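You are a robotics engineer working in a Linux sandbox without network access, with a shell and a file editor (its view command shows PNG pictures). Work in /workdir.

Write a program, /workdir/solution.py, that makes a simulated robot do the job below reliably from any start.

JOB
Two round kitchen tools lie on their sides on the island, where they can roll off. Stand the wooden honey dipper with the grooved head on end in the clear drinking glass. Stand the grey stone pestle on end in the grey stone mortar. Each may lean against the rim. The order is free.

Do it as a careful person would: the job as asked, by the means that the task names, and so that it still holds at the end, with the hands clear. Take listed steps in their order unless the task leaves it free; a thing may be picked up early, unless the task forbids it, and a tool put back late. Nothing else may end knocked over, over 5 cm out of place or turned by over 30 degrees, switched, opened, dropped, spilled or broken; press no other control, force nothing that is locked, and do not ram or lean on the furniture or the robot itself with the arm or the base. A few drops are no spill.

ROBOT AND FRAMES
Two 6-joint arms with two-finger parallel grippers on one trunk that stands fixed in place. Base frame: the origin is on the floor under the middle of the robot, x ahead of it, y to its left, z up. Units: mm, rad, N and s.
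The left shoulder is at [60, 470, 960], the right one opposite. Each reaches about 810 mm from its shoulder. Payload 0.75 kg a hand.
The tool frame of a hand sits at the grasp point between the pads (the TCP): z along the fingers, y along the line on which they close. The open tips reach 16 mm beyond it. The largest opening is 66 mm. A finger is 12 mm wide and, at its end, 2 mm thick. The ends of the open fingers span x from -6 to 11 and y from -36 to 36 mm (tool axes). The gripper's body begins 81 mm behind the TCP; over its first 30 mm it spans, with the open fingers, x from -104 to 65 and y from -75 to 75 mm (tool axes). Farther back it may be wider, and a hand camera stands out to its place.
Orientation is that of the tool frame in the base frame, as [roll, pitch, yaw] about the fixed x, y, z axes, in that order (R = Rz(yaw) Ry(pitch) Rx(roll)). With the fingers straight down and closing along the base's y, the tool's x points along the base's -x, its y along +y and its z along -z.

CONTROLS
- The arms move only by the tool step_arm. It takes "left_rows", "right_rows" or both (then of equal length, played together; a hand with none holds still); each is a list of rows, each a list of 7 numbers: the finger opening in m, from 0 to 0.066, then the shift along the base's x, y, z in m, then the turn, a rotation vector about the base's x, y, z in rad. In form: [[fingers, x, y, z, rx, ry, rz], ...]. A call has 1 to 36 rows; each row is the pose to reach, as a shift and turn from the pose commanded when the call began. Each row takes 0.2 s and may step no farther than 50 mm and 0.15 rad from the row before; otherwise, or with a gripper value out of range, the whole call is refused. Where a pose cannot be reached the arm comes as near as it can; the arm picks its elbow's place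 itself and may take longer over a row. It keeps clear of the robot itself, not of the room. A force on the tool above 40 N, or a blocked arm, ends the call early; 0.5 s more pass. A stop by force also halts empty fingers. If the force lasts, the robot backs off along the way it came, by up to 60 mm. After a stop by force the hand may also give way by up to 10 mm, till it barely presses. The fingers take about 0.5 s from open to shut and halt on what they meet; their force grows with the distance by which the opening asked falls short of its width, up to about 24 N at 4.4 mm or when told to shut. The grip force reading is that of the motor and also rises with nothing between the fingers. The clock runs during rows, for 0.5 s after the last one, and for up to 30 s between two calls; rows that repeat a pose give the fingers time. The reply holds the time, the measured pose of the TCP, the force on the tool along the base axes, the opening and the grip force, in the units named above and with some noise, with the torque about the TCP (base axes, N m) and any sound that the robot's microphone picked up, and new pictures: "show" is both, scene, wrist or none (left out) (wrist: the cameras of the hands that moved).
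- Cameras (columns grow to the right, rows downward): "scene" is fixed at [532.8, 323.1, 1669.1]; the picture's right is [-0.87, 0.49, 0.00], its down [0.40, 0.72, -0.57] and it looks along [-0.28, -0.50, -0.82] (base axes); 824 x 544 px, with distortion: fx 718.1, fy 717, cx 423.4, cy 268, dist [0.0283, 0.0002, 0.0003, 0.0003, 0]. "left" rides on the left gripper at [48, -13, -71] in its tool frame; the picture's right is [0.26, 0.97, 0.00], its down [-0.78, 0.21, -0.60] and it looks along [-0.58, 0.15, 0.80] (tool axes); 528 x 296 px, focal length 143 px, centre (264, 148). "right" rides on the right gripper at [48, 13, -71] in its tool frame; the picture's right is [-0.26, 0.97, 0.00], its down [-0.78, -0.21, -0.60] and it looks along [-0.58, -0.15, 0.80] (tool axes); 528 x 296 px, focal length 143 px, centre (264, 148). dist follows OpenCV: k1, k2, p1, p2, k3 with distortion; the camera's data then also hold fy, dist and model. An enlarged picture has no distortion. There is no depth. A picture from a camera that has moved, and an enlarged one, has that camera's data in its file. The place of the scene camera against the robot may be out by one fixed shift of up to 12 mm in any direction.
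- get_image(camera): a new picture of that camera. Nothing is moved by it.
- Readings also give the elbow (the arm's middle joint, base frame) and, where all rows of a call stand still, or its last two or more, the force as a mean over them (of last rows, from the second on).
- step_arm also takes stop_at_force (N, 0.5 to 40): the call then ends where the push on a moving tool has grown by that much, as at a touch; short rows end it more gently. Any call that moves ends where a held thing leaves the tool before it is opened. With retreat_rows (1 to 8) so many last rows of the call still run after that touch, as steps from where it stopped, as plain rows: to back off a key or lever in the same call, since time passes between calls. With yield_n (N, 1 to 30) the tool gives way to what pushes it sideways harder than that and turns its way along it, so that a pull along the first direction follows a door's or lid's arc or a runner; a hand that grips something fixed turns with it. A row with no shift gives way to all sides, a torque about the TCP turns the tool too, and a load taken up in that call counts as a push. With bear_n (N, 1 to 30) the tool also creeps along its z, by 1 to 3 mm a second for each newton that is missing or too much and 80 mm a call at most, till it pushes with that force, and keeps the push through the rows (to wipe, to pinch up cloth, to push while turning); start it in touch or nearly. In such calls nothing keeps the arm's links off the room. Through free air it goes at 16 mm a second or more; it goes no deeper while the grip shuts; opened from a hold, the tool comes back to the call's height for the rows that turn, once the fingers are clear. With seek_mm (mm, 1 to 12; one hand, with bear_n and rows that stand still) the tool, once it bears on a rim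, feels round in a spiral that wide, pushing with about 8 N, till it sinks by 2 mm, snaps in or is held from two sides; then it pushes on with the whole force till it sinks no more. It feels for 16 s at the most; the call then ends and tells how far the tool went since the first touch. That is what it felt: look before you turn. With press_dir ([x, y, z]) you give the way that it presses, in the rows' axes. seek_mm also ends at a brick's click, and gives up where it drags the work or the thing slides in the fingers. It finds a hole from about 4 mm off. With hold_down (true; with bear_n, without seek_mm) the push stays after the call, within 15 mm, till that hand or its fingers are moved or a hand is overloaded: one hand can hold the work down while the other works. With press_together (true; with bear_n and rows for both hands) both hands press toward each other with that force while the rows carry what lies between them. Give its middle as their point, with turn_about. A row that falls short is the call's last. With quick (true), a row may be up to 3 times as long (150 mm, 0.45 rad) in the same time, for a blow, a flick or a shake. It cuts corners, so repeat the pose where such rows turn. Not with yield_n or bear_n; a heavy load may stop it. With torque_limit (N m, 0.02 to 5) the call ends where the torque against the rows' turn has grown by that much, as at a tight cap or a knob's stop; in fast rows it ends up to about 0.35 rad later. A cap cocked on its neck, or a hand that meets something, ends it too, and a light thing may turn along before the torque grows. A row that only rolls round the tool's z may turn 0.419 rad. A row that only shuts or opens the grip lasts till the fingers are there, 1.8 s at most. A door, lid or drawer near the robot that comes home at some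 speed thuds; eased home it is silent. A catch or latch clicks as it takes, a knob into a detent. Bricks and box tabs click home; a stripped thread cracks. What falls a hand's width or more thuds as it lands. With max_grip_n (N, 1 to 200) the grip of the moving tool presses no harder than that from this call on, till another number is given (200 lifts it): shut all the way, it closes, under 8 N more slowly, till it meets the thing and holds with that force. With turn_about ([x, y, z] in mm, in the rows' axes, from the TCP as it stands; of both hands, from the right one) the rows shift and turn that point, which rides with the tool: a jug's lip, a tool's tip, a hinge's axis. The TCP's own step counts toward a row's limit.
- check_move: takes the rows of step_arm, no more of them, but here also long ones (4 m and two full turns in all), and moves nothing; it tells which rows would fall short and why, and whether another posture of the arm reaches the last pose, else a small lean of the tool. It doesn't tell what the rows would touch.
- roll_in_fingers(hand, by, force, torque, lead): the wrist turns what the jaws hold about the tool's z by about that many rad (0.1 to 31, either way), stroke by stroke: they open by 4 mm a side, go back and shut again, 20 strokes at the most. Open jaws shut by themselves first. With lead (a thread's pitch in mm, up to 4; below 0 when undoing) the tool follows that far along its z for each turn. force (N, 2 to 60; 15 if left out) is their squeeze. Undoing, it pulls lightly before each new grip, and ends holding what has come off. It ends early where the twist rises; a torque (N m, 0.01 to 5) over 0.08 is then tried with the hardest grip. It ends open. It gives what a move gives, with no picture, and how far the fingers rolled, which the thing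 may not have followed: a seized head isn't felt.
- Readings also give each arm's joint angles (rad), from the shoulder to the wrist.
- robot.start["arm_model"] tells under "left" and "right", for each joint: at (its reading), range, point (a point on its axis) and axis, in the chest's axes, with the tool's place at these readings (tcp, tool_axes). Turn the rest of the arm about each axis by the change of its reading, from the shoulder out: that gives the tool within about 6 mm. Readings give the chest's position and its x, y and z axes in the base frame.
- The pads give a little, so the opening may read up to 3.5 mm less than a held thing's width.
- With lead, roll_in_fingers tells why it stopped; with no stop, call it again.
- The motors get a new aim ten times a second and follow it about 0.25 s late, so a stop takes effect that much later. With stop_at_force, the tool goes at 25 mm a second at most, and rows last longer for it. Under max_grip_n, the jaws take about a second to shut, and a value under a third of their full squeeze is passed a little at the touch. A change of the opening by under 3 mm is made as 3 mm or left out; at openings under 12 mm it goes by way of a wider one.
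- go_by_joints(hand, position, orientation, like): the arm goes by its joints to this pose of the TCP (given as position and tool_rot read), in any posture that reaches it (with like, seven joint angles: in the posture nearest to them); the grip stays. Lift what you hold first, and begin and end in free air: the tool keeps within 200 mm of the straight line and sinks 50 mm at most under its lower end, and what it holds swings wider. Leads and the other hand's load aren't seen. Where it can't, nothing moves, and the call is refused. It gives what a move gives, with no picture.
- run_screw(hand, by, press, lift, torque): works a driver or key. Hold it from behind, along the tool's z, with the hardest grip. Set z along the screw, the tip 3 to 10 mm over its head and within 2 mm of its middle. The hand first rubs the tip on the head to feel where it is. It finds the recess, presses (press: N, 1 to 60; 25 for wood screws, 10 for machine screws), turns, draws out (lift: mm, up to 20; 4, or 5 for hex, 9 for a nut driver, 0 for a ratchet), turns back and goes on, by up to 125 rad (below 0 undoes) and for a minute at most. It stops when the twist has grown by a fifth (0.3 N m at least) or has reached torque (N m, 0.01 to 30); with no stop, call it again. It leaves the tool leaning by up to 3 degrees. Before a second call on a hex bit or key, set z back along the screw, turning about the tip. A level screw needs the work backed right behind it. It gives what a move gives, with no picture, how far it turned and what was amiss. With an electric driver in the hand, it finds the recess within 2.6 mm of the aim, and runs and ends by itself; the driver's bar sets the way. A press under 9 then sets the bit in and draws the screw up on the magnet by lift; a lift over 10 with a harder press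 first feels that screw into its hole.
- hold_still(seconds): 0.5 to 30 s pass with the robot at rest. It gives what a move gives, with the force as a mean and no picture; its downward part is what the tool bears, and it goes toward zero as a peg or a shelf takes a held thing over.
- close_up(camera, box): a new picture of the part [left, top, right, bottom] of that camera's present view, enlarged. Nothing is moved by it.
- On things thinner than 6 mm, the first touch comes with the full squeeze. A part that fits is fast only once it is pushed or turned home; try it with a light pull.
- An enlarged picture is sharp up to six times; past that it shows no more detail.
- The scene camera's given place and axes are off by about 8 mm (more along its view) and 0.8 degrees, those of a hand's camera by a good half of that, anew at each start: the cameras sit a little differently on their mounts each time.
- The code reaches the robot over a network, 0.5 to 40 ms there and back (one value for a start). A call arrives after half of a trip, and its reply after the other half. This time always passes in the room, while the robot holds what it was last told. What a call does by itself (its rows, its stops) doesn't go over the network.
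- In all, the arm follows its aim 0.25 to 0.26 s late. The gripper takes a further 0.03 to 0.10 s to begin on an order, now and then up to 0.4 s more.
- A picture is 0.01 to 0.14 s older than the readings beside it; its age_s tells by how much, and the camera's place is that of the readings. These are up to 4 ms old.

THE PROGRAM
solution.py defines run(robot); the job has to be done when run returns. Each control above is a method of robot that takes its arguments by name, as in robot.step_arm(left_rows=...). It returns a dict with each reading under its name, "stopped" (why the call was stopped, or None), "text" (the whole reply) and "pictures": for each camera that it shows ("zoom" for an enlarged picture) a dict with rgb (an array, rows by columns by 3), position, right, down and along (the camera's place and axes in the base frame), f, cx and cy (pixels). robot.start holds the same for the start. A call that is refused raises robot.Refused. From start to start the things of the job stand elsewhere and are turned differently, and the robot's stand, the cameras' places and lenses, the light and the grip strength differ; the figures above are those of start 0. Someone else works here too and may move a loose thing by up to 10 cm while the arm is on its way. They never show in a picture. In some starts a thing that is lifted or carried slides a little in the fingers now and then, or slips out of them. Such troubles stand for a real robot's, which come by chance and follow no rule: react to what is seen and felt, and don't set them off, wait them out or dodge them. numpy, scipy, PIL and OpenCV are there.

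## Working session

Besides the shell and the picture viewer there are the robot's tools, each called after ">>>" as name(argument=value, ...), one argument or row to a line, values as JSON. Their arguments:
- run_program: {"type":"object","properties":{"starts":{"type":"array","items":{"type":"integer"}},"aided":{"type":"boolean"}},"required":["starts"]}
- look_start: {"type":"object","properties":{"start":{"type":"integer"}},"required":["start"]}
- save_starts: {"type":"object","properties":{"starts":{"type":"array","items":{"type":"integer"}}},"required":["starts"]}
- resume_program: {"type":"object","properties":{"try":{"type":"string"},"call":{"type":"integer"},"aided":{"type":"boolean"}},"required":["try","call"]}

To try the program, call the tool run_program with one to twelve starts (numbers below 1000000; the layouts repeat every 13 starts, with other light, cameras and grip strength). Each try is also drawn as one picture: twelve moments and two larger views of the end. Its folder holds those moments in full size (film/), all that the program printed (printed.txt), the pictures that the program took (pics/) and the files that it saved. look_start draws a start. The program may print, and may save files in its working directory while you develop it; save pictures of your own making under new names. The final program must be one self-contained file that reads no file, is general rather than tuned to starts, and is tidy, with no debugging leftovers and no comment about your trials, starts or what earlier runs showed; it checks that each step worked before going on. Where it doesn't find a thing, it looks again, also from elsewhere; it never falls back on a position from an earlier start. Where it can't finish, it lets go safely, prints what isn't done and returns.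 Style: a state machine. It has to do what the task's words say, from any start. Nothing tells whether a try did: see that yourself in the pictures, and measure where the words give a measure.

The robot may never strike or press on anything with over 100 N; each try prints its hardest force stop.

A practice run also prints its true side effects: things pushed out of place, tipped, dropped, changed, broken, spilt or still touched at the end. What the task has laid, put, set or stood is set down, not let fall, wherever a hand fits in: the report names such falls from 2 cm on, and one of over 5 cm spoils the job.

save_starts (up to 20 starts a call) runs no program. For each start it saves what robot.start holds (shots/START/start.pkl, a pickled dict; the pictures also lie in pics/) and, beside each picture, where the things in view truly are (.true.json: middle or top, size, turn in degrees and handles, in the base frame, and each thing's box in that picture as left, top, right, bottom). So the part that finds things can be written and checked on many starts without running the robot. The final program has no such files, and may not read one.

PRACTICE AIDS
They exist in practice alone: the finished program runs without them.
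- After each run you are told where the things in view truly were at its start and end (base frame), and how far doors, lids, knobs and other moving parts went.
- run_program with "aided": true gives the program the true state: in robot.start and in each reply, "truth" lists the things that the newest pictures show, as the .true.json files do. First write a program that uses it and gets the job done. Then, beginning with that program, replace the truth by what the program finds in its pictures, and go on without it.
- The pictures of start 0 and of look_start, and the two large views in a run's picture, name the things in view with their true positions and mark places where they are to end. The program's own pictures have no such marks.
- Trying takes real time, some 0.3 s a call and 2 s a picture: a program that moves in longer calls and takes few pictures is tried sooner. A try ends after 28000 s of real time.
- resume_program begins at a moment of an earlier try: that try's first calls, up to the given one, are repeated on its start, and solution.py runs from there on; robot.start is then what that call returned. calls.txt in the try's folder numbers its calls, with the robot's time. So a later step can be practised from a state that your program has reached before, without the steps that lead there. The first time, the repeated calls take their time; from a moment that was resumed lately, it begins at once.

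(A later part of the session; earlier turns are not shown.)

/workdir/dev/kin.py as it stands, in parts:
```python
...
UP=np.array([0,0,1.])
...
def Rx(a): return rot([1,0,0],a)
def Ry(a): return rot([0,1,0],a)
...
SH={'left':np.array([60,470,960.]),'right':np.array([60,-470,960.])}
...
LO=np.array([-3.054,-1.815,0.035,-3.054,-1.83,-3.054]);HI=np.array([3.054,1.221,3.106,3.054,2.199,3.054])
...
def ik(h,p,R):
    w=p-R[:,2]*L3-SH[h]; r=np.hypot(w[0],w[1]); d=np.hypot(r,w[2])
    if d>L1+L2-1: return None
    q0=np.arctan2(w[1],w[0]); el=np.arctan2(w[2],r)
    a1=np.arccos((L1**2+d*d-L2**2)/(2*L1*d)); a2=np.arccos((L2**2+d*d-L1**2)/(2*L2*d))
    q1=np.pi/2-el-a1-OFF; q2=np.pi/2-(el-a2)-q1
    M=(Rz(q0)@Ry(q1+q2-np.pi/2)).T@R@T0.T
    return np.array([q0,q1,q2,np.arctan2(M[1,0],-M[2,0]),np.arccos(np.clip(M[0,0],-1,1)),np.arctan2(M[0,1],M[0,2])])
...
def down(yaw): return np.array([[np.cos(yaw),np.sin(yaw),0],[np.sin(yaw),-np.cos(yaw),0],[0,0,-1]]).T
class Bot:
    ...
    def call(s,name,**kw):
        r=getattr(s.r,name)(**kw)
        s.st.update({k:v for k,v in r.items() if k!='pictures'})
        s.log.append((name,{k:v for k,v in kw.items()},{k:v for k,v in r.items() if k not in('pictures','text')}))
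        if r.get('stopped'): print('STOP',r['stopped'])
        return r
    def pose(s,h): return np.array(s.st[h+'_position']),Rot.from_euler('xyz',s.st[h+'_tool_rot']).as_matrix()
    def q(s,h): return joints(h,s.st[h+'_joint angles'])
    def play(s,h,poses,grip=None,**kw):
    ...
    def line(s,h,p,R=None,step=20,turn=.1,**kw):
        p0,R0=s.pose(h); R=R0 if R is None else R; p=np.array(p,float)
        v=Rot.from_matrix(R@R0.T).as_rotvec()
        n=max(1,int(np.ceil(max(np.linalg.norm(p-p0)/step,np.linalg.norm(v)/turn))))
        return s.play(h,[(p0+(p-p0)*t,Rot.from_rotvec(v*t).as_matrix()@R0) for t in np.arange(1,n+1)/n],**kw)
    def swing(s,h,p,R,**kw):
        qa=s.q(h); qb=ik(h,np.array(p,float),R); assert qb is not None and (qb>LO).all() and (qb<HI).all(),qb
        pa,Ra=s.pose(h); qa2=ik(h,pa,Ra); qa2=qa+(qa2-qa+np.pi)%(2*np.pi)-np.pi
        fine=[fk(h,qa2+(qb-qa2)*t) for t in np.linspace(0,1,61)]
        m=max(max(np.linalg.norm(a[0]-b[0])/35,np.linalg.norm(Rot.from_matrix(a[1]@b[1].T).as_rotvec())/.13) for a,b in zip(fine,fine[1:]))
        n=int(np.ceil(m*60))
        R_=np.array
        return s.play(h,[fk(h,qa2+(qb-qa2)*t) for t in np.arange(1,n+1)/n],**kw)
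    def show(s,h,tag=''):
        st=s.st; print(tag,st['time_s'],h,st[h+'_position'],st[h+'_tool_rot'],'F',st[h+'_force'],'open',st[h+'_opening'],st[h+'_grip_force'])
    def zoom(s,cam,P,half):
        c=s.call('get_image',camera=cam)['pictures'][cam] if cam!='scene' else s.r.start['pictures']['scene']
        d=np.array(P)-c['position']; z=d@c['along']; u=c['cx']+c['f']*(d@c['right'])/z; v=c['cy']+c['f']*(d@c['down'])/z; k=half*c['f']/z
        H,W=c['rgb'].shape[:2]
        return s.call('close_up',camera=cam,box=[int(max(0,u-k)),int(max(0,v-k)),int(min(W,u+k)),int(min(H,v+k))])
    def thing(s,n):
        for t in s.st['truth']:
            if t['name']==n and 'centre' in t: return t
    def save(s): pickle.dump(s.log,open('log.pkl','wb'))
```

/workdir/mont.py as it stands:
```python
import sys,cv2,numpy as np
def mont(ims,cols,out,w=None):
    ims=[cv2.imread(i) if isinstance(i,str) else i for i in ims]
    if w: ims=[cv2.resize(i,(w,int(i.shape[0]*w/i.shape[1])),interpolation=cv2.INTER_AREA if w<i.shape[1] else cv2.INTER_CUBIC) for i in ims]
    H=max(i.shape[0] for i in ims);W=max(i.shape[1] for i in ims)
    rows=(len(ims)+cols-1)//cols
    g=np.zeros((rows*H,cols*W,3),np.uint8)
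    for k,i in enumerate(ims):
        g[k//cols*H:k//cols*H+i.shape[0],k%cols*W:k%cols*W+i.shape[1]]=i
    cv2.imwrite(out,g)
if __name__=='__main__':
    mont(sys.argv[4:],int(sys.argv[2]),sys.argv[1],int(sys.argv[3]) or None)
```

View /workdir/pics/a.png

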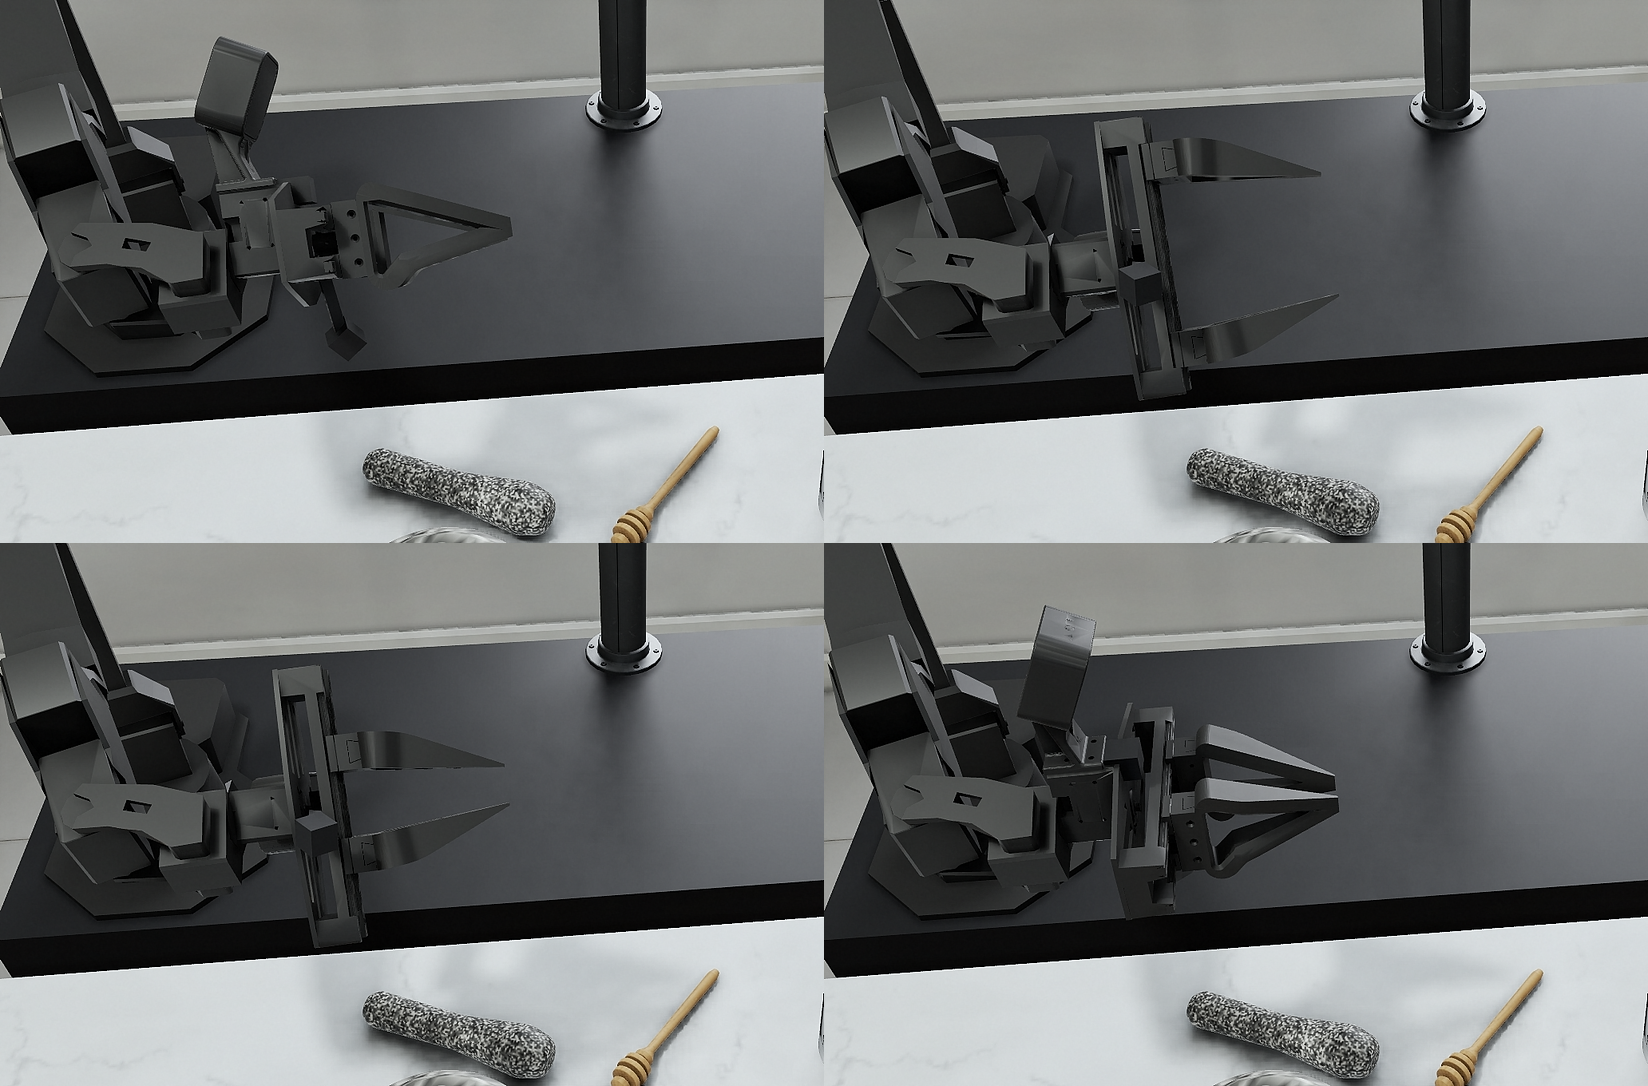

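```bash
cd /workdir
cat > dev/plan.py <<'E'
TABLE=900.
TOOLS={'honey dipper':dict(length=140,axis_z=12,home='tumbler',grips=(105,115),radius=12,span=.045),
       'pestle':dict(length=151,axis_z=19,home='mortar',grips=(105,115),radius=19.5,span=.066)}
POTS={'tumbler':dict(r=40,h=92,floor=12),'mortar':dict(r=65,h=90,floor=24)}
def hand_balls(gap):
    b=[]
    for s in(-1,1):
        g=gap/2
        b+=[(x,s*(g+y),z,r) for x,y,z,r in[(-3,1,14,2),(6,1,14,2),(-5,3,0,5),(7,3,0,5),(-10,6,-18,7),(11,6,-18,7),(-13,10,-38,10),(14,10,-38,10),(-16,14,-58,13),(16,14,-58,13)]]
    b+=[(x,y,-96,15) for x in(-16,16) for y in(-62,-40,-20,0,20,40,62)]
    b+=[(57,y,-81,13) for y in(-15,15)]+[(38,0,-88,15)]
    b+=[(x,y,z,18) for x,z in((-72,-122),(-101,-120),(-100,-137)) for y in(-8,8)]
    b+=[(0,0,z,38) for z in(-135,-170,-200)]
    return np.array(b,float)
def clear(P,r,pots):
    d=np.full(len(P),1e3)
    for c,R,top in pots:
        a=np.hypot(P[:,0]-c[0],P[:,1]-c[1])-R; z=P[:,2]-top
        d=np.minimum(d,np.where((a>0)&(z>0),np.hypot(a,z),np.maximum(a,z)))
    return d-r
def margin(q):
    if q is None: return -1
    return min((q-LO).min(),(HI-q).min(),q[4]-.15,q[2]-.25)
def grasp_pose(T,c,yaw,s,phi,psi):
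    a=np.array([np.cos(yaw),np.sin(yaw),0]); R=down(yaw)@Rx(psi)@Ry(phi)
    if R[:,2]@a<0: R=down(yaw)@Rx(psi)@Ry(-phi)
    g=np.array([c[0],c[1],TABLE+T['axis_z']])+a*(T['length']/2-s)
    z0=(TABLE+20-g[2])/-R[2,2]
    return g-R[:,2]*z0,R,z0
def place_pose(pot,c,s,phi,z0,head,lean,off):
    h=np.array([np.cos(head),np.sin(head),0]); a=-(np.cos(lean)*UP+np.sin(lean)*h)
    n=np.cos(lean)*h-np.sin(lean)*UP
    z=a*np.sin(phi)+n*np.cos(phi); x=a*np.cos(phi)-n*np.sin(phi)
    tip=np.array([c[0],c[1],TABLE+pot['floor']])+h*off
    return tip-a*s-z*z0,np.array([x,np.cross(z,x),z]).T
def plan(name,c,yaw,pc,pots,hands=('left','right')):
    T=TOOLS[name]; pot=POTS[T['home']]; best=[]
    B=hand_balls(T['span']*1000); high=B[:,2]<-30
    for hand in hands:
      for s in T['grips']:
        for phi in np.radians([0,10,20,28]):
            bp=None
            z0=grasp_pose(T,c,yaw,s,phi,0)[2]
            base=np.arctan2(*(np.array(pc[:2])-SH[hand][:2])[::-1])
            for dh in np.radians([-50,-25,0,25,50]):
                for lean in np.radians([12,20]):
                    p,R=place_pose(pot,pc,s,phi,z0,base+dh,lean,0)
                    m=min(margin(ik(hand,p,R)),margin(ik(hand,p+UP*110,R)))
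                    if m<.05: continue
                    cl=clear(p+B[:,:3]@R.T,B[:,3],pots).min()
                    sc=min(cl,22)-abs(dh)*3-lean*5+min(m,.3)*10
                    if bp is None or sc>bp[0]: bp=(sc,cl,base+dh,lean,p,R)
            if bp is None: continue
            for psi in np.radians([0,-10,10,-20,20]):
                p,R,z0=grasp_pose(T,c,yaw,s,phi,psi)
                m=min(margin(ik(hand,p,R)),margin(ik(hand,p+UP*110,R)))
                if m<.03: continue
                W=p+B[:,:3]@R.T
                cl=min(clear(W,B[:,3],pots).min(),(W[high,2]-B[high,3]-TABLE).min())
                sc=min(cl,22)+min(m,.3)*20-abs(psi)*20+bp[0]-(s-105)*.2
                best.append(dict(score=sc,hand=hand,s=s,phi=phi,psi=psi,z0=z0,p=p,R=R,cl=cl,m=m,pcl=bp[1],head=bp[2],lean=bp[3],pp=bp[4],pR=bp[5]))
    return max(best,key=lambda d:d['score']) if best else None
def brief(g): return g and {k:(round(float(v),2) if not isinstance(v,str) else v) for k,v in g.items() if not isinstance(v,np.ndarray)}
E
cat > dev/layouts.py <<'E'
import json
def layout(s):
    o={}
    for c in ['scene','left','right']:
      for ss in (s%13,s%13+13):
        try: t=json.load(open(f'/workdir/shots/{ss}/pics/000_{c}.true.json'))
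        except: continue
        for th in t['things']:
            if 'centre' in th and th['name'] in('honey dipper','pestle','mortar','tumbler'): o[th['name']]=(th['centre'],th['yaw'])
    return o
E
cat dev/kin.py dev/plan.py dev/layouts.py > t2.py; cat >> t2.py <<'E'
for s in range(13):
    o=layout(s); pots=[(o[n][0],POTS[n]['r'],900+POTS[n]['h']) for n in POTS]
    for n in TOOLS:
        print(s,n[:5],brief(plan(n,o[n][0],np.radians(o[n][1]),o[TOOLS[n]['home']][0],pots)))
E
python3 t2.py | tr -d "'"
```

```text
0 honey {score: 48.64, hand: right, s: 115.0, phi: 0.17, psi: 0.0, z0: 8.12, cl: 45.17, m: 0.55, pcl: 22.72, head: 0.39, lean: 0.21}
0 pestl {score: 51.38, hand: right, s: 105.0, phi: 0.49, psi: 0.0, z0: 1.13, cl: 37.45, m: 0.44, pcl: 21.84, head: 0.49, lean: 0.21}
1 honey {score: 46.7, hand: left, s: 115.0, phi: 0.49, psi: 0.0, z0: 9.06, cl: 37.45, m: 0.17, pcl: 22.72, head: -0.65, lean: 0.21}
1 pestl {score: 51.79, hand: right, s: 105.0, phi: 0.49, psi: 0.0, z0: 1.13, cl: 37.45, m: 0.53, pcl: 21.84, head: 0.78, lean: 0.21}
2 honey {score: 49.62, hand: left, s: 115.0, phi: 0.49, psi: 0.0, z0: 9.06, cl: 27.1, m: 0.57, pcl: 22.72, head: -0.77, lean: 0.21}
2 pestl {score: 51.79, hand: right, s: 105.0, phi: 0.49, psi: 0.0, z0: 1.13, cl: 37.45, m: 0.55, pcl: 21.84, head: 0.67, lean: 0.21}
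3 honey None
3 pestl {score: 51.51, hand: right, s: 105.0, phi: 0.49, psi: 0.0, z0: 1.13, cl: 37.45, m: 0.81, pcl: 21.84, head: 0.57, lean: 0.21}
4 honey {score: 41.93, hand: left, s: 115.0, phi: 0.49, psi: 0.17, z0: 9.2, cl: 31.39, m: 0.07, pcl: 22.72, head: -0.71, lean: 0.21}
4 pestl {score: 51.28, hand: right, s: 105.0, phi: 0.49, psi: 0.0, z0: 1.13, cl: 24.06, m: 0.33, pcl: 21.84, head: 0.54, lean: 0.21}
5 honey {score: 46.94, hand: left, s: 115.0, phi: 0.49, psi: 0.0, z0: 9.06, cl: 19.85, m: 0.35, pcl: 22.72, head: -0.77, lean: 0.21}
5 pestl {score: 51.53, hand: right, s: 105.0, phi: 0.49, psi: 0.0, z0: 1.13, cl: 37.45, m: 0.46, pcl: 21.84, head: 0.56, lean: 0.21}
6 honey {score: 45.15, hand: left, s: 115.0, phi: 0.17, psi: 0.17, z0: 8.25, cl: 30.95, m: 0.81, pcl: 22.72, head: -1.14, lean: 0.21}
6 pestl {score: 50.98, hand: right, s: 105.0, phi: 0.49, psi: 0.0, z0: 1.13, cl: 37.45, m: 0.44, pcl: 21.84, head: 0.51, lean: 0.21}
7 honey {score: 49.65, hand: left, s: 115.0, phi: 0.49, psi: 0.0, z0: 9.06, cl: 37.45, m: 0.64, pcl: 22.72, head: -0.54, lean: 0.21}
7 pestl {score: 51.67, hand: right, s: 105.0, phi: 0.49, psi: 0.0, z0: 1.13, cl: 37.45, m: 0.33, pcl: 21.84, head: 0.8, lean: 0.21}
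8 honey {score: 28.13, hand: left, s: 105.0, phi: 0.0, psi: -0.35, z0: 8.51, cl: 34.59, m: 0.17, pcl: 9.83, head: -1.03, lean: 0.35}
8 pestl {score: 50.6, hand: right, s: 105.0, phi: 0.49, psi: 0.0, z0: 1.13, cl: 37.45, m: 0.59, pcl: 21.84, head: 0.48, lean: 0.21}
9 honey {score: 41.66, hand: left, s: 115.0, phi: 0.17, psi: 0.35, z0: 8.64, cl: 31.93, m: 0.46, pcl: 22.72, head: -0.99, lean: 0.21}
9 pestl {score: 51.79, hand: right, s: 105.0, phi: 0.49, psi: 0.0, z0: 1.13, cl: 37.45, m: 0.61, pcl: 21.84, head: 0.68, lean: 0.21}
10 honey {score: 48.64, hand: left, s: 115.0, phi: 0.17, psi: 0.0, z0: 8.12, cl: 33.26, m: 0.35, pcl: 22.72, head: -1.33, lean: 0.21}
10 pestl {score: 50.95, hand: right, s: 105.0, phi: 0.49, psi: 0.0, z0: 1.13, cl: 33.04, m: 0.72, pcl: 21.84, head: 0.51, lean: 0.21}
11 honey {score: 44.69, hand: right, s: 115.0, phi: 0.17, psi: 0.17, z0: 8.25, cl: 38.99, m: 0.28, pcl: 22.72, head: 0.3, lean: 0.21}
11 pestl {score: -10.04, hand: right, s: 115.0, phi: 0.0, psi: -0.17, z0: 1.02, cl: -10.04, m: 0.1, pcl: 3.55, head: -0.14, lean: 0.35}
12 honey {score: 49.17, hand: left, s: 115.0, phi: 0.49, psi: 0.0, z0: 9.06, cl: 37.45, m: 0.69, pcl: 22.72, head: -0.56, lean: 0.21}
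12 pestl {score: 51.1, hand: right, s: 105.0, phi: 0.49, psi: 0.0, z0: 1.13, cl: 37.45, m: 0.5, pcl: 21.84, head: 0.43, lean: 0.21}
```

```bash
cd /workdir; cat > dev/e2.py <<'E'
def run(robot):
    b=Bot(robot)
    o={n:b.thing(n) for n in list(TOOLS)+list(POTS)}
    pots=[(o[n]['centre'],POTS[n]['r'],900+POTS[n]['h']) for n in POTS]
    for h in SH: b.swing(h,[280,450*np.sign(SH[h][1]),1170],down(np.pi))
    def rep(tag,n,h):
        b.call('get_image',camera='scene')
        b.show(h,tag); t=b.thing(n)
        if t:
            p,R=b.pose(h)
            print('    ',t['centre'],t['yaw'],t['tilt'],t['foot_top_z'],'in tool',np.round(R.T@(t['centre']-p),1))
    for n in ['pestle','honey dipper']:
        T=TOOLS[n]; g=plan(n,o[n]['centre'],np.radians(o[n]['yaw']),o[T['home']]['centre'],pots); print(brief(g)); h=g['hand']
        print('target',np.round(g['p'],1),np.round(g['pp'],1))
        b.swing(h,g['p']+UP*110,g['R'],grip=T['span'],show='wrist'); rep('hover',n,h)
        b.line(h,g['p']+UP*50,g['R'],show='wrist'); rep('hover2',n,h)
        b.line(h,g['p']+UP*15,g['R'],show='wrist'); rep('low',n,h)
        for k in range(5):
            p,R=b.pose(h)
            r=b.play(h,[(p-UP*2*i,R) for i in range(1,4)],stop_at_force=8); b.show(h,'  down')
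            if r['stopped']: break
        p,R=b.pose(h)
        b.play(h,[(p+UP*3,R)]); b.show(h,'  up')
        p,R=b.pose(h)
        b.play(h,[(p,R)]*3,grip=0,show='wrist'); rep('shut',n,h)
        b.line(h,g['p']+UP*40,g['R'],step=10,show='wrist'); rep('lift',n,h); b.zoom('scene',b.pose(h)[0],120)
        b.line(h,g['p']+UP*130,g['R']); rep('lift2',n,h)
        b.swing(h,g['pp']+UP*105,g['pR'],show='wrist'); rep('over',n,h); b.zoom('scene',g['pp']+UP*20,150)
        b.line(h,g['pp']+UP*25,g['pR']); rep('in',n,h)
        for k in range(6):
            p,R=b.pose(h)
            r=b.play(h,[(p-UP*2*i,R) for i in range(1,4)],stop_at_force=6); rep('  down',n,h)
            if r['stopped']: break
        b.zoom('scene',g['pp']-UP*20,120)
        p,R=b.pose(h)
        b.play(h,[(p,R)]*3,grip=b.st[h+'_opening']/1000+.02,show='wrist'); rep('open',n,h)
        b.line(h,p-R[:,2]*70+UP*20,R); rep('back',n,h)
        b.line(h,p-R[:,2]*70+UP*120,R)
        b.swing(h,[280,450*np.sign(SH[h][1]),1170],down(np.pi),grip=.066); rep('park',n,h)
        b.zoom('scene',g['pp']-UP*20,120)
    b.save()
E
cat dev/kin.py dev/plan.py dev/e2.py > solution.py
```

```text
(no output)
```

>>> run_program(
  starts=[2],
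  aided=true,
)

```text
start 2: the program ran to its end; ended at 80 s after 91 calls; force stops 0; side effects: none; picture: runs/004_start2/film.png
truly, at the start (base frame, mm): honey dipper middle [351.0, 64.0, 912.0], turned -82.0 degrees; pestle middle [357.0, -243.0, 919.0], turned -59.0 degrees; mortar top [510.0, -115.0, 924.0], turned 103.0 degrees; tumbler middle [448.0, 91.0, 946.0], turned 138.0 degrees; mortar middle [510.0, -115.0, 945.0], turned 103.0 degrees; parsley sprig middle [562.0, -428.0, 909.0], turned 94.0 degrees; piece of bread middle [649.0, -5.0, 980.0]; parsley sprig middle [612.0, -385.0, 909.0], turned 86.0 degrees; piece of bread middle [649.0, -24.0, 961.0]; piece of bread middle [655.0, -3.0, 961.0]; piece of bread middle [664.0, 26.0, 974.0]; piece of bread middle [664.0, -42.0, 971.0]; piece of bread middle [673.0, -25.0, 968.0]; piece of bread middle [691.0, 58.0, 977.0]; piece of bread middle [683.0, 51.0, 956.0]; piece of bread middle [687.0, 1.0, 981.0]
truly, at the end (base frame, mm): honey dipper middle [444.0, 72.0, 973.0], turned 71.0 degrees; tumbler top [448.0, 91.0, 912.0], turned 138.0 degrees; pestle middle [528.0, -106.0, 984.0], turned -141.0 degrees; parsley sprig middle [562.0, -428.0, 909.0], turned 94.0 degrees; parsley sprig middle [612.0, -385.0, 909.0], turned 86.0 degrees
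] open 44.8 0.1
  up 55.1 left [342.6, 115.2, 915.1] [3.126, -0.485, -1.416] F [-0.6, -1.0, -4.3] open 44.8 0.1
shut 56.4 left [341.5, 116.5, 915.0] [3.126, -0.476, -1.431] F [-2.5, 1.1, 0.2] open 7.2 32.7
     [345.0, 63.0, 912.0] -88.0 1 [900.0, 924.0] in tool [46.1  3.6 27.2]
lift 58.0 left [345.1, 113.7, 950.1] [3.122, -0.469, -1.42] F [1.6, -0.6, -8.2] open 7.2 33.0
     [349.0, 60.0, 947.0] -88.0 1 [935.0, 959.0] in tool [46.5  3.7 27.1]
lift2 59.6 left [346.9, 109.9, 1049.3] [-3.131, -0.491, -1.429] F [1.1, -1.3, -9.4] open 7.2 33.0
     [350.0, 56.0, 1047.0] -87.0 2 [1034.0, 1061.0] in tool [46.4  4.8 27.3]
over 64.3 left [458.4, 79.6, 1148.0] [-3.124, 0.806, 2.365] F [-11.8, 13.2, -7.4] open 7.2 33.2
     [454.0, 91.0, 1096.0] 119.0 74 [1025.0, 1167.0] in tool [45.2  5.5 27.9]
in 65.9 left [462.7, 77.6, 1049.8] [3.119, 0.864, 2.347] F [10.0, -8.5, 4.4] open 7.2 32.8
     [461.0, 88.0, 997.0] 110.0 77 [925.0, 1068.0] in tool [45.7  5.4 27.9]
  down 67.0 left [461.8, 78.0, 1044.0] [3.119, 0.868, 2.346] F [9.7, -7.8, 3.5] open 7.2 33.6
     [460.0, 89.0, 991.0] 110.0 77 [919.0, 1063.0] in tool [46.3  5.8 27.4]
  down 68.2 left [461.7, 77.9, 1042.5] [3.117, 0.872, 2.346] F [6.6, -5.2, 5.1] open 7.2 33.2
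     [461.0, 88.0, 990.0] 110.0 78 [918.0, 1061.0] in tool [45.2  5.9 28. ]
  down 69.3 left [461.8, 77.8, 1039.7] [3.117, 0.88, 2.346] F [5.3, -3.7, 5.6] open 7.2 32.5
     [461.0, 88.0, 987.0] 109.0 78 [915.0, 1058.0] in tool [45.6  5.9 27.7]
  down 70.4 left [461.2, 78.4, 1036.0] [3.117, 0.883, 2.346] F [3.0, -2.1, 6.2] open 7.2 33.1
     [460.0, 88.0, 983.0] 108.0 78 [911.0, 1055.0] in tool [45.8  5.2 27.8]
  down 71.6 left [461.0, 78.3, 1032.9] [3.117, 0.888, 2.346] F [3.5, -2.9, 7.7] open 7.2 32.7
     [460.0, 89.0, 980.0] 108.0 78 [908.0, 1052.0] in tool [46.3  6.1 27.1]
  down 72.7 left [461.4, 77.3, 1032.2] [3.114, 0.904, 2.34] F [4.4, -3.7, 10.1] open 7.2 33.4
     [460.0, 88.0, 980.0] 109.0 78 [908.0, 1051.0] in tool [46.4  5.7 25.6]
open 74.0 left [461.0, 77.8, 1027.4] [3.117, 0.892, 2.342] F [-1.0, -1.2, 4.2] open 27.4 0.0
     [444.0, 72.0, 973.0] 71.0 79 [905.0, 1042.0] in tool [ 47.2 -16.9  27.8]
back 75.6 left [424.5, 112.5, 1078.7] [3.126, 0.878, 2.349] F [11.0, -11.4, 1.5] open 27.4 0.2
     [444.0, 72.0, 973.0] 71.0 79 [905.0, 1042.0] in tool [ 54.2 -16.1 100. ]
park 80.5 left [281.9, 451.4, 1186.4] [3.14, 0.023, 3.13] F [10.4, -1.0, 9.9] open 65.9 0.0
     [444.0, 72.0, 973.0] 71.0 79 [905.0, 1042.0] in tool [-161.5 -377.8  216.6]
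```

```bash
cd /workdir; cat $(ls -d runs/* | tail -1)/printed.txt | cut -c1-220
```

```text
{'score': 51.79, 'hand': 'right', 's': 105.0, 'phi': 0.49, 'psi': 0.0, 'z0': 1.13, 'cl': 37.45, 'm': 0.55, 'pcl': 21.84, 'head': 0.67, 'lean': 0.21}
target [ 341.5 -217.3  920. ] [ 526.5 -102.  1027.4]
hover 10.2 right [332.2, -224.1, 1033.6] [3.127, -0.466, -1.033] F [-1.7, -1.7, 2.4] open 65.9 0.0
     [357.0, -243.0, 919.0] -59.0 0 [900.0, 939.0] in tool [-25.6 -13.3 115.2]
hover2 11.7 right [343.1, -213.7, 971.8] [3.136, -0.485, -1.019] F [-0.2, 0.6, 6.4] open 65.9 0.0
     [357.0, -243.0, 919.0] -59.0 0 [900.0, 939.0] in tool [ 3.9  3.2 61.8]
low 12.6 right [342.3, -217.1, 935.0] [-3.136, -0.49, -1.03] F [0.3, 1.2, 5.8] open 65.9 0.1
     [357.0, -243.0, 919.0] -59.0 0 [900.0, 939.0] in tool [18.7  0.9 28.1]
  down 13.7 right [341.9, -217.6, 928.4] [-3.138, -0.494, -1.031] F [1.0, 0.1, 6.1] open 65.9 0.0
  down 14.8 right [341.8, -217.9, 923.3] [-3.136, -0.494, -1.033] F [1.1, 1.4, 6.8] open 65.9 0.1
  down 15.9 right [341.7, -217.0, 917.4] [-3.136, -0.492, -1.032] F [0.4, 0.8, 5.8] open 65.9 0.0
  down 17.1 right [341.8, -216.7, 913.1] [-3.131, -0.497, -1.035] F [1.8, 4.8, 11.3] open 65.7 0.1
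STOP stopped in row 3 (right hand): the force on the tool changed by as much as was asked; the commanded pose now lies on the row's line, as far along as the tool got
  down 18.5 right [341.3, -216.7, 912.9] [-3.124, -0.503, -1.042] F [-3.4, -4.2, -1.2] open 65.9 0.1
  up 19.2 right [340.5, -217.8, 913.6] [3.136, -0.503, -1.019] F [-3.6, -3.1, -2.3] open 65.9 0.1
shut 20.8 right [339.7, -218.4, 913.8] [3.131, -0.501, -1.019] F [-5.5, -6.6, -0.3] open 25.8 32.7
     [357.0, -243.0, 919.0] -59.0 0 [900.0, 939.0] in tool [28.8 -1.9  9.8]
lift 22.3 right [341.0, -217.1, 947.0] [3.105, -0.496, -1.012] F [0.7, 2.6, -12.4] open 25.8 33.1
     [358.0, -242.0, 952.0] -60.0 1 [932.0, 973.0] in tool [28.9 -1.6  9.9]
lift2 24.0 right [345.3, -211.8, 1050.7] [-3.14, -0.487, -1.031] F [2.0, 2.2, -10.7] open 25.8 33.5
     [360.0, -237.0, 1055.0] -60.0 1 [1034.0, 1077.0] in tool [27.8  0.4  9.9]
over 27.8 right [523.3, -106.7, 1137.6] [-3.122, 0.844, -2.503] F [-15.5, -11.5, -10.3] open 25.8 32.7
     [520.0, -114.0, 1109.0] -137.0 77 [1030.0, 1187.0] in tool [26.  -3.6 13.8]
in 29.4 right [527.5, -101.1, 1058.4] [3.126, 0.89, -2.494] F [-0.2, 2.3, 4.1] open 25.8 32.8
     [525.0, -106.0, 1029.0] -140.0 79 [951.0, 1106.0] in tool [26.  -2.6 14.6]
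  down 30.5 right [527.9, -101.2, 1052.9] [3.124, 0.892, -2.495] F [0.6, 0.9, 3.2] open 25.8 33.1
     [525.0, -106.0, 1023.0] -140.0 79 [945.0, 1101.0] in tool [26.5 -2.3 14.7]
  down 31.6 right [527.3, -101.6, 1046.5] [3.124, 0.89, -2.496] F [1.1, 1.3, 2.9] open 25.8 33.4
     [525.0, -107.0, 1017.0] -140.0 79 [939.0, 1095.0] in tool [26.1 -3.2 14.6]
  down 32.7 right [527.6, -101.5, 1041.1] [3.126, 0.892, -2.494] F [1.2, 1.8, 4.6] open 25.8 33.0
     [525.0, -106.0, 1011.0] -140.0 79 [934.0, 1089.0] in tool [26.4 -2.3 15.1]
  down 33.9 right [527.8, -101.7, 1035.4] [3.126, 0.892, -2.494] F [0.6, 0.6, 3.7] open 25.8 32.9
     [525.0, -106.0, 1006.0] -140.0 79 [928.0, 1084.0] in tool [25.9 -2.  14.7]
  down 35.0 right [527.4, -101.8, 1029.2] [3.124, 0.892, -2.494] F [-0.4, 1.5, 4.9] open 25.8 33.4
     [525.0, -107.0, 1000.0] -140.0 79 [922.0, 1077.0] in tool [25.9 -3.  14.4]
  down 36.1 right [528.2, -101.5, 1028.6] [3.124, 0.904, -2.496] F [2.1, 2.7, 6.5] open 25.8 33.4
     [526.0, -106.0, 999.0] -140.0 79 [921.0, 1077.0] in tool [26.  -2.5 14.8]
open 37.5 right [528.2, -101.9, 1027.9] [3.13, 0.904, -2.492] F [0.5, 1.4, 5.4] open 45.8 0.1
     [528.0, -106.0, 984.0] -141.0 45 [917.0, 1051.0] in tool [36.1 -3.4 25. ]
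back 39.1 right [489.6, -131.4, 1072.8] [3.131, 0.874, -2.489] F [13.0, 11.6, 0.5] open 45.8 0.1
     [528.0, -106.0, 984.0] -141.0 45 [917.0, 1051.0] in tool [38.6 -4.1 92.2]
park 43.8 right [282.8, -450.2, 1180.0] [3.14, 0.023, -3.134] F [11.9, 1.7, 8.8] open 65.7 0.0
     [528.0, -106.0, 984.0] -141.0 45 [917.0, 1051.0] in tool [-243.2  342.   202.2]
{'score': 49.62, 'hand': 'left', 's': 115.0, 'phi': 0.49, 'psi': 0.0, 'z0': 9.06, 'cl': 27.1, 'm': 0.57, 'pcl': 22.72, 'head': -0.77, 'lean': 0.21}
target [344.1 112.8 920. ] [ 460.1   79.1 1030.3]
hover 47.5 left [344.1, 113.6, 1032.6] [-3.135, -0.471, -1.44] F [1.9, -0.6, 5.9] open 45.0 0.1
     [351.0, 64.0, 912.0] -82.0 0 [900.0, 924.0] in tool [-10.1   0.5 130.2]
hover2 48.9 left [343.7, 110.9, 969.6] [3.138, -0.484, -1.419] F [2.3, -1.3, 6.3] open 45.0 0.1
     [351.0, 64.0, 912.0] -82.0 0 [900.0, 924.0] in tool [15.2 -0.4 73.1]
low 49.8 left [343.4, 111.9, 935.7] [3.14, -0.494, -1.435] F [0.6, -1.4, 7.5] open 45.0 0.0
     [351.0, 64.0, 912.0] -82.0 0 [900.0, 924.0] in tool [31.5 -1.1 43.9]
  down 51.0 left [343.1, 113.0, 928.5] [3.138, -0.494, -1.435] F [1.2, -2.7, 6.1] open 45.0 0.0
  down 52.1 left [343.1, 113.3, 921.8] [3.14, -0.496, -1.433] F [1.4, -1.2, 7.1] open 45.0 0.1
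  down 53.2 left [343.3, 113.2, 915.6] [3.138, -0.496, -1.433] F [1.1, -2.4, 6.1] open 45.0 0.2
STOP stopped in row 3 (left hand): the force on the tool changed by as much as was asked; the commanded pose now lies on the row's line, as far along as the tool got
  down 54.4 left [343.0, 114.3, 915.2] [3.126, -0.494, -1.416] F [-2.7, 1.1, -2.0] open 44.8 0.1
  up 55.1 left [342.6, 115.2, 915.1] [3.126, -0.485, -1.416] F [-0.6, -1.0, -4.3] open 44.8 0.1
shut 56.4 left [341.5, 116.5, 915.0] [3.126, -0.476, -1.431] F [-2.5, 1.1, 0.2] open 7.2 32.7
     [345.0, 63.0, 912.0] -88.0 1 [900.0, 924.0] in tool [46.1  3.6 27.2]
lift 58.0 left [345.1, 113.7, 950.1] [3.122, -0.469, -1.42] F [1.6, -0.6, -8.2] open 7.2 33.0
     [349.0, 60.0, 947.0] -88.0 1 [935.0, 959.0] in tool [46.5  3.7 27.1]
lift2 59.6 left [346.9, 109.9, 1049.3] [-3.131, -0.491, -1.429] F [1.1, -1.3, -9.4] open 7.2 33.0
     [350.0, 56.0, 1047.0] -87.0 2 [1034.0, 1061.0] in tool [46.4  4.8 27.3]
over 64.3 left [458.4, 79.6, 1148.0] [-3.124, 0.806, 2.365] F [-11.8, 13.2, -7.4] open 7.2 33.2
     [454.0, 91.0, 1096.0] 119.0 74 [1025.0, 1167.0] in tool [45.2  5.5 27.9]
in 65.9 left [462.7, 77.6, 1049.8] [3.119, 0.864, 2.347] F [10.0, -8.5, 4.4] open 7.2 32.8
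     [461.0, 88.0, 997.0] 110.0 77 [925.0, 1068.0] in tool [45.7  5.4 27.9]
  down 67.0 left [461.8, 78.0, 1044.0] [3.119, 0.868, 2.346] F [9.7, -7.8, 3.5] open 7.2 33.6
     [460.0, 89.0, 991.0] 110.0 77 [919.0, 1063.0] in tool [46.3  5.8 27.4]
  down 68.2 left [461.7, 77.9, 1042.5] [3.117, 0.872, 2.346] F [6.6, -5.2, 5.1] open 7.2 33.2
     [461.0, 88.0, 990.0] 110.0 78 [918.0, 1061.0] in tool [45.2  5.9 28. ]
  down 69.3 left [461.8, 77.8, 1039.7] [3.117, 0.88, 2.346] F [5.3, -3.7, 5.6] open 7.2 32.5
     [461.0, 88.0, 987.0] 109.0 78 [915.0, 1058.0] in tool [45.6  5.9 27.7]
  down 70.4 left [461.2, 78.4, 1036.0] [3.117, 0.883, 2.346] F [3.0, -2.1, 6.2] open 7.2 33.1
     [460.0, 88.0, 983.0] 108.0 78 [911.0, 1055.0] in tool [45.8  5.2 27.8]
  down 71.6 left [461.0, 78.3, 1032.9] [3.117, 0.888, 2.346] F [3.5, -2.9, 7.7] open 7.2 32.7
     [460.0, 89.0, 980.0] 108.0 78 [908.0, 1052.0] in tool [46.3  6.1 27.1]
  down 72.7 left [461.4, 77.3, 1032.2] [3.114, 0.904, 2.34] F [4.4, -3.7, 10.1] open 7.2 33.4
     [460.0, 88.0, 980.0] 109.0 78 [908.0, 1051.0] in tool [46.4  5.7 25.6]
open 74.0 left [461.0, 77.8, 1027.4] [3.117, 0.892, 2.342] F [-1.0, -1.2, 4.2] open 27.4 0.0
     [444.0, 72.0, 973.0] 71.0 79 [905.0, 1042.0] in tool [ 47.2 -16.9  27.8]
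back 75.6 left [424.5, 112.5, 1078.7] [3.126, 0.878, 2.349] F [11.0, -11.4, 1.5] open 27.4 0.2
     [444.0, 72.0, 973.0] 71.0 79 [905.0, 1042.0] in tool [ 54.2 -16.1 100. ]
park 80.5 left [281.9, 451.4, 1186.4] [3.14, 0.023, 3.13] F [10.4, -1.0, 9.9] open 65.9 0.0
     [444.0, 72.0, 973.0] 71.0 79 [905.0, 1042.0] in tool [-161.5 -377.8  216.6]
```

View /workdir/runs/004_start2/film.png

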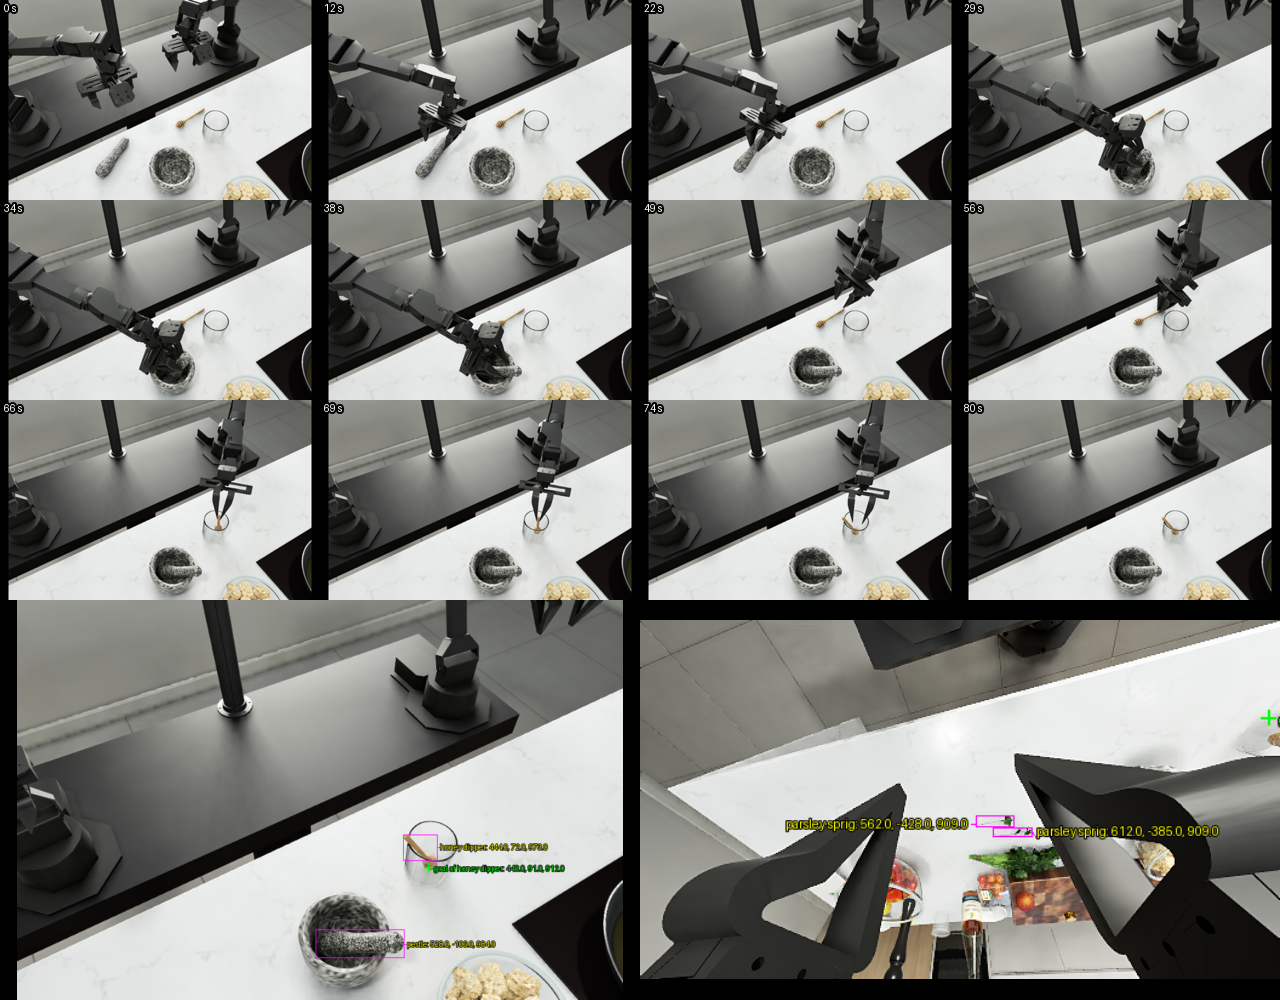

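```bash
cd /workdir; P=runs/004_start2/pics; ls $P | grep -v scene | grep png | tr '\n' ' '; python3 mont.py pics/a.png 4 480 $P/*_zoom.png;  python3 mont.py pics/b.png 4 440 $(ls $P/*_right.png | tail -n +2) $(ls $P/*_left.png | tail -n +2)
```

```text
000_left.png 000_right.png 004_right.png 006_right.png 008_right.png 017_right.png 019_right.png 021_zoom.png 024_right.png 026_zoom.png 041_zoom.png 042_right.png 049_zoom.png 050_left.png 052_left.png 054_left.png 062_left.png 064_left.png 066_zoom.png 069_left.png 071_zoom.png 086_zoom.png 087_left.png 094_zoom.png 
```

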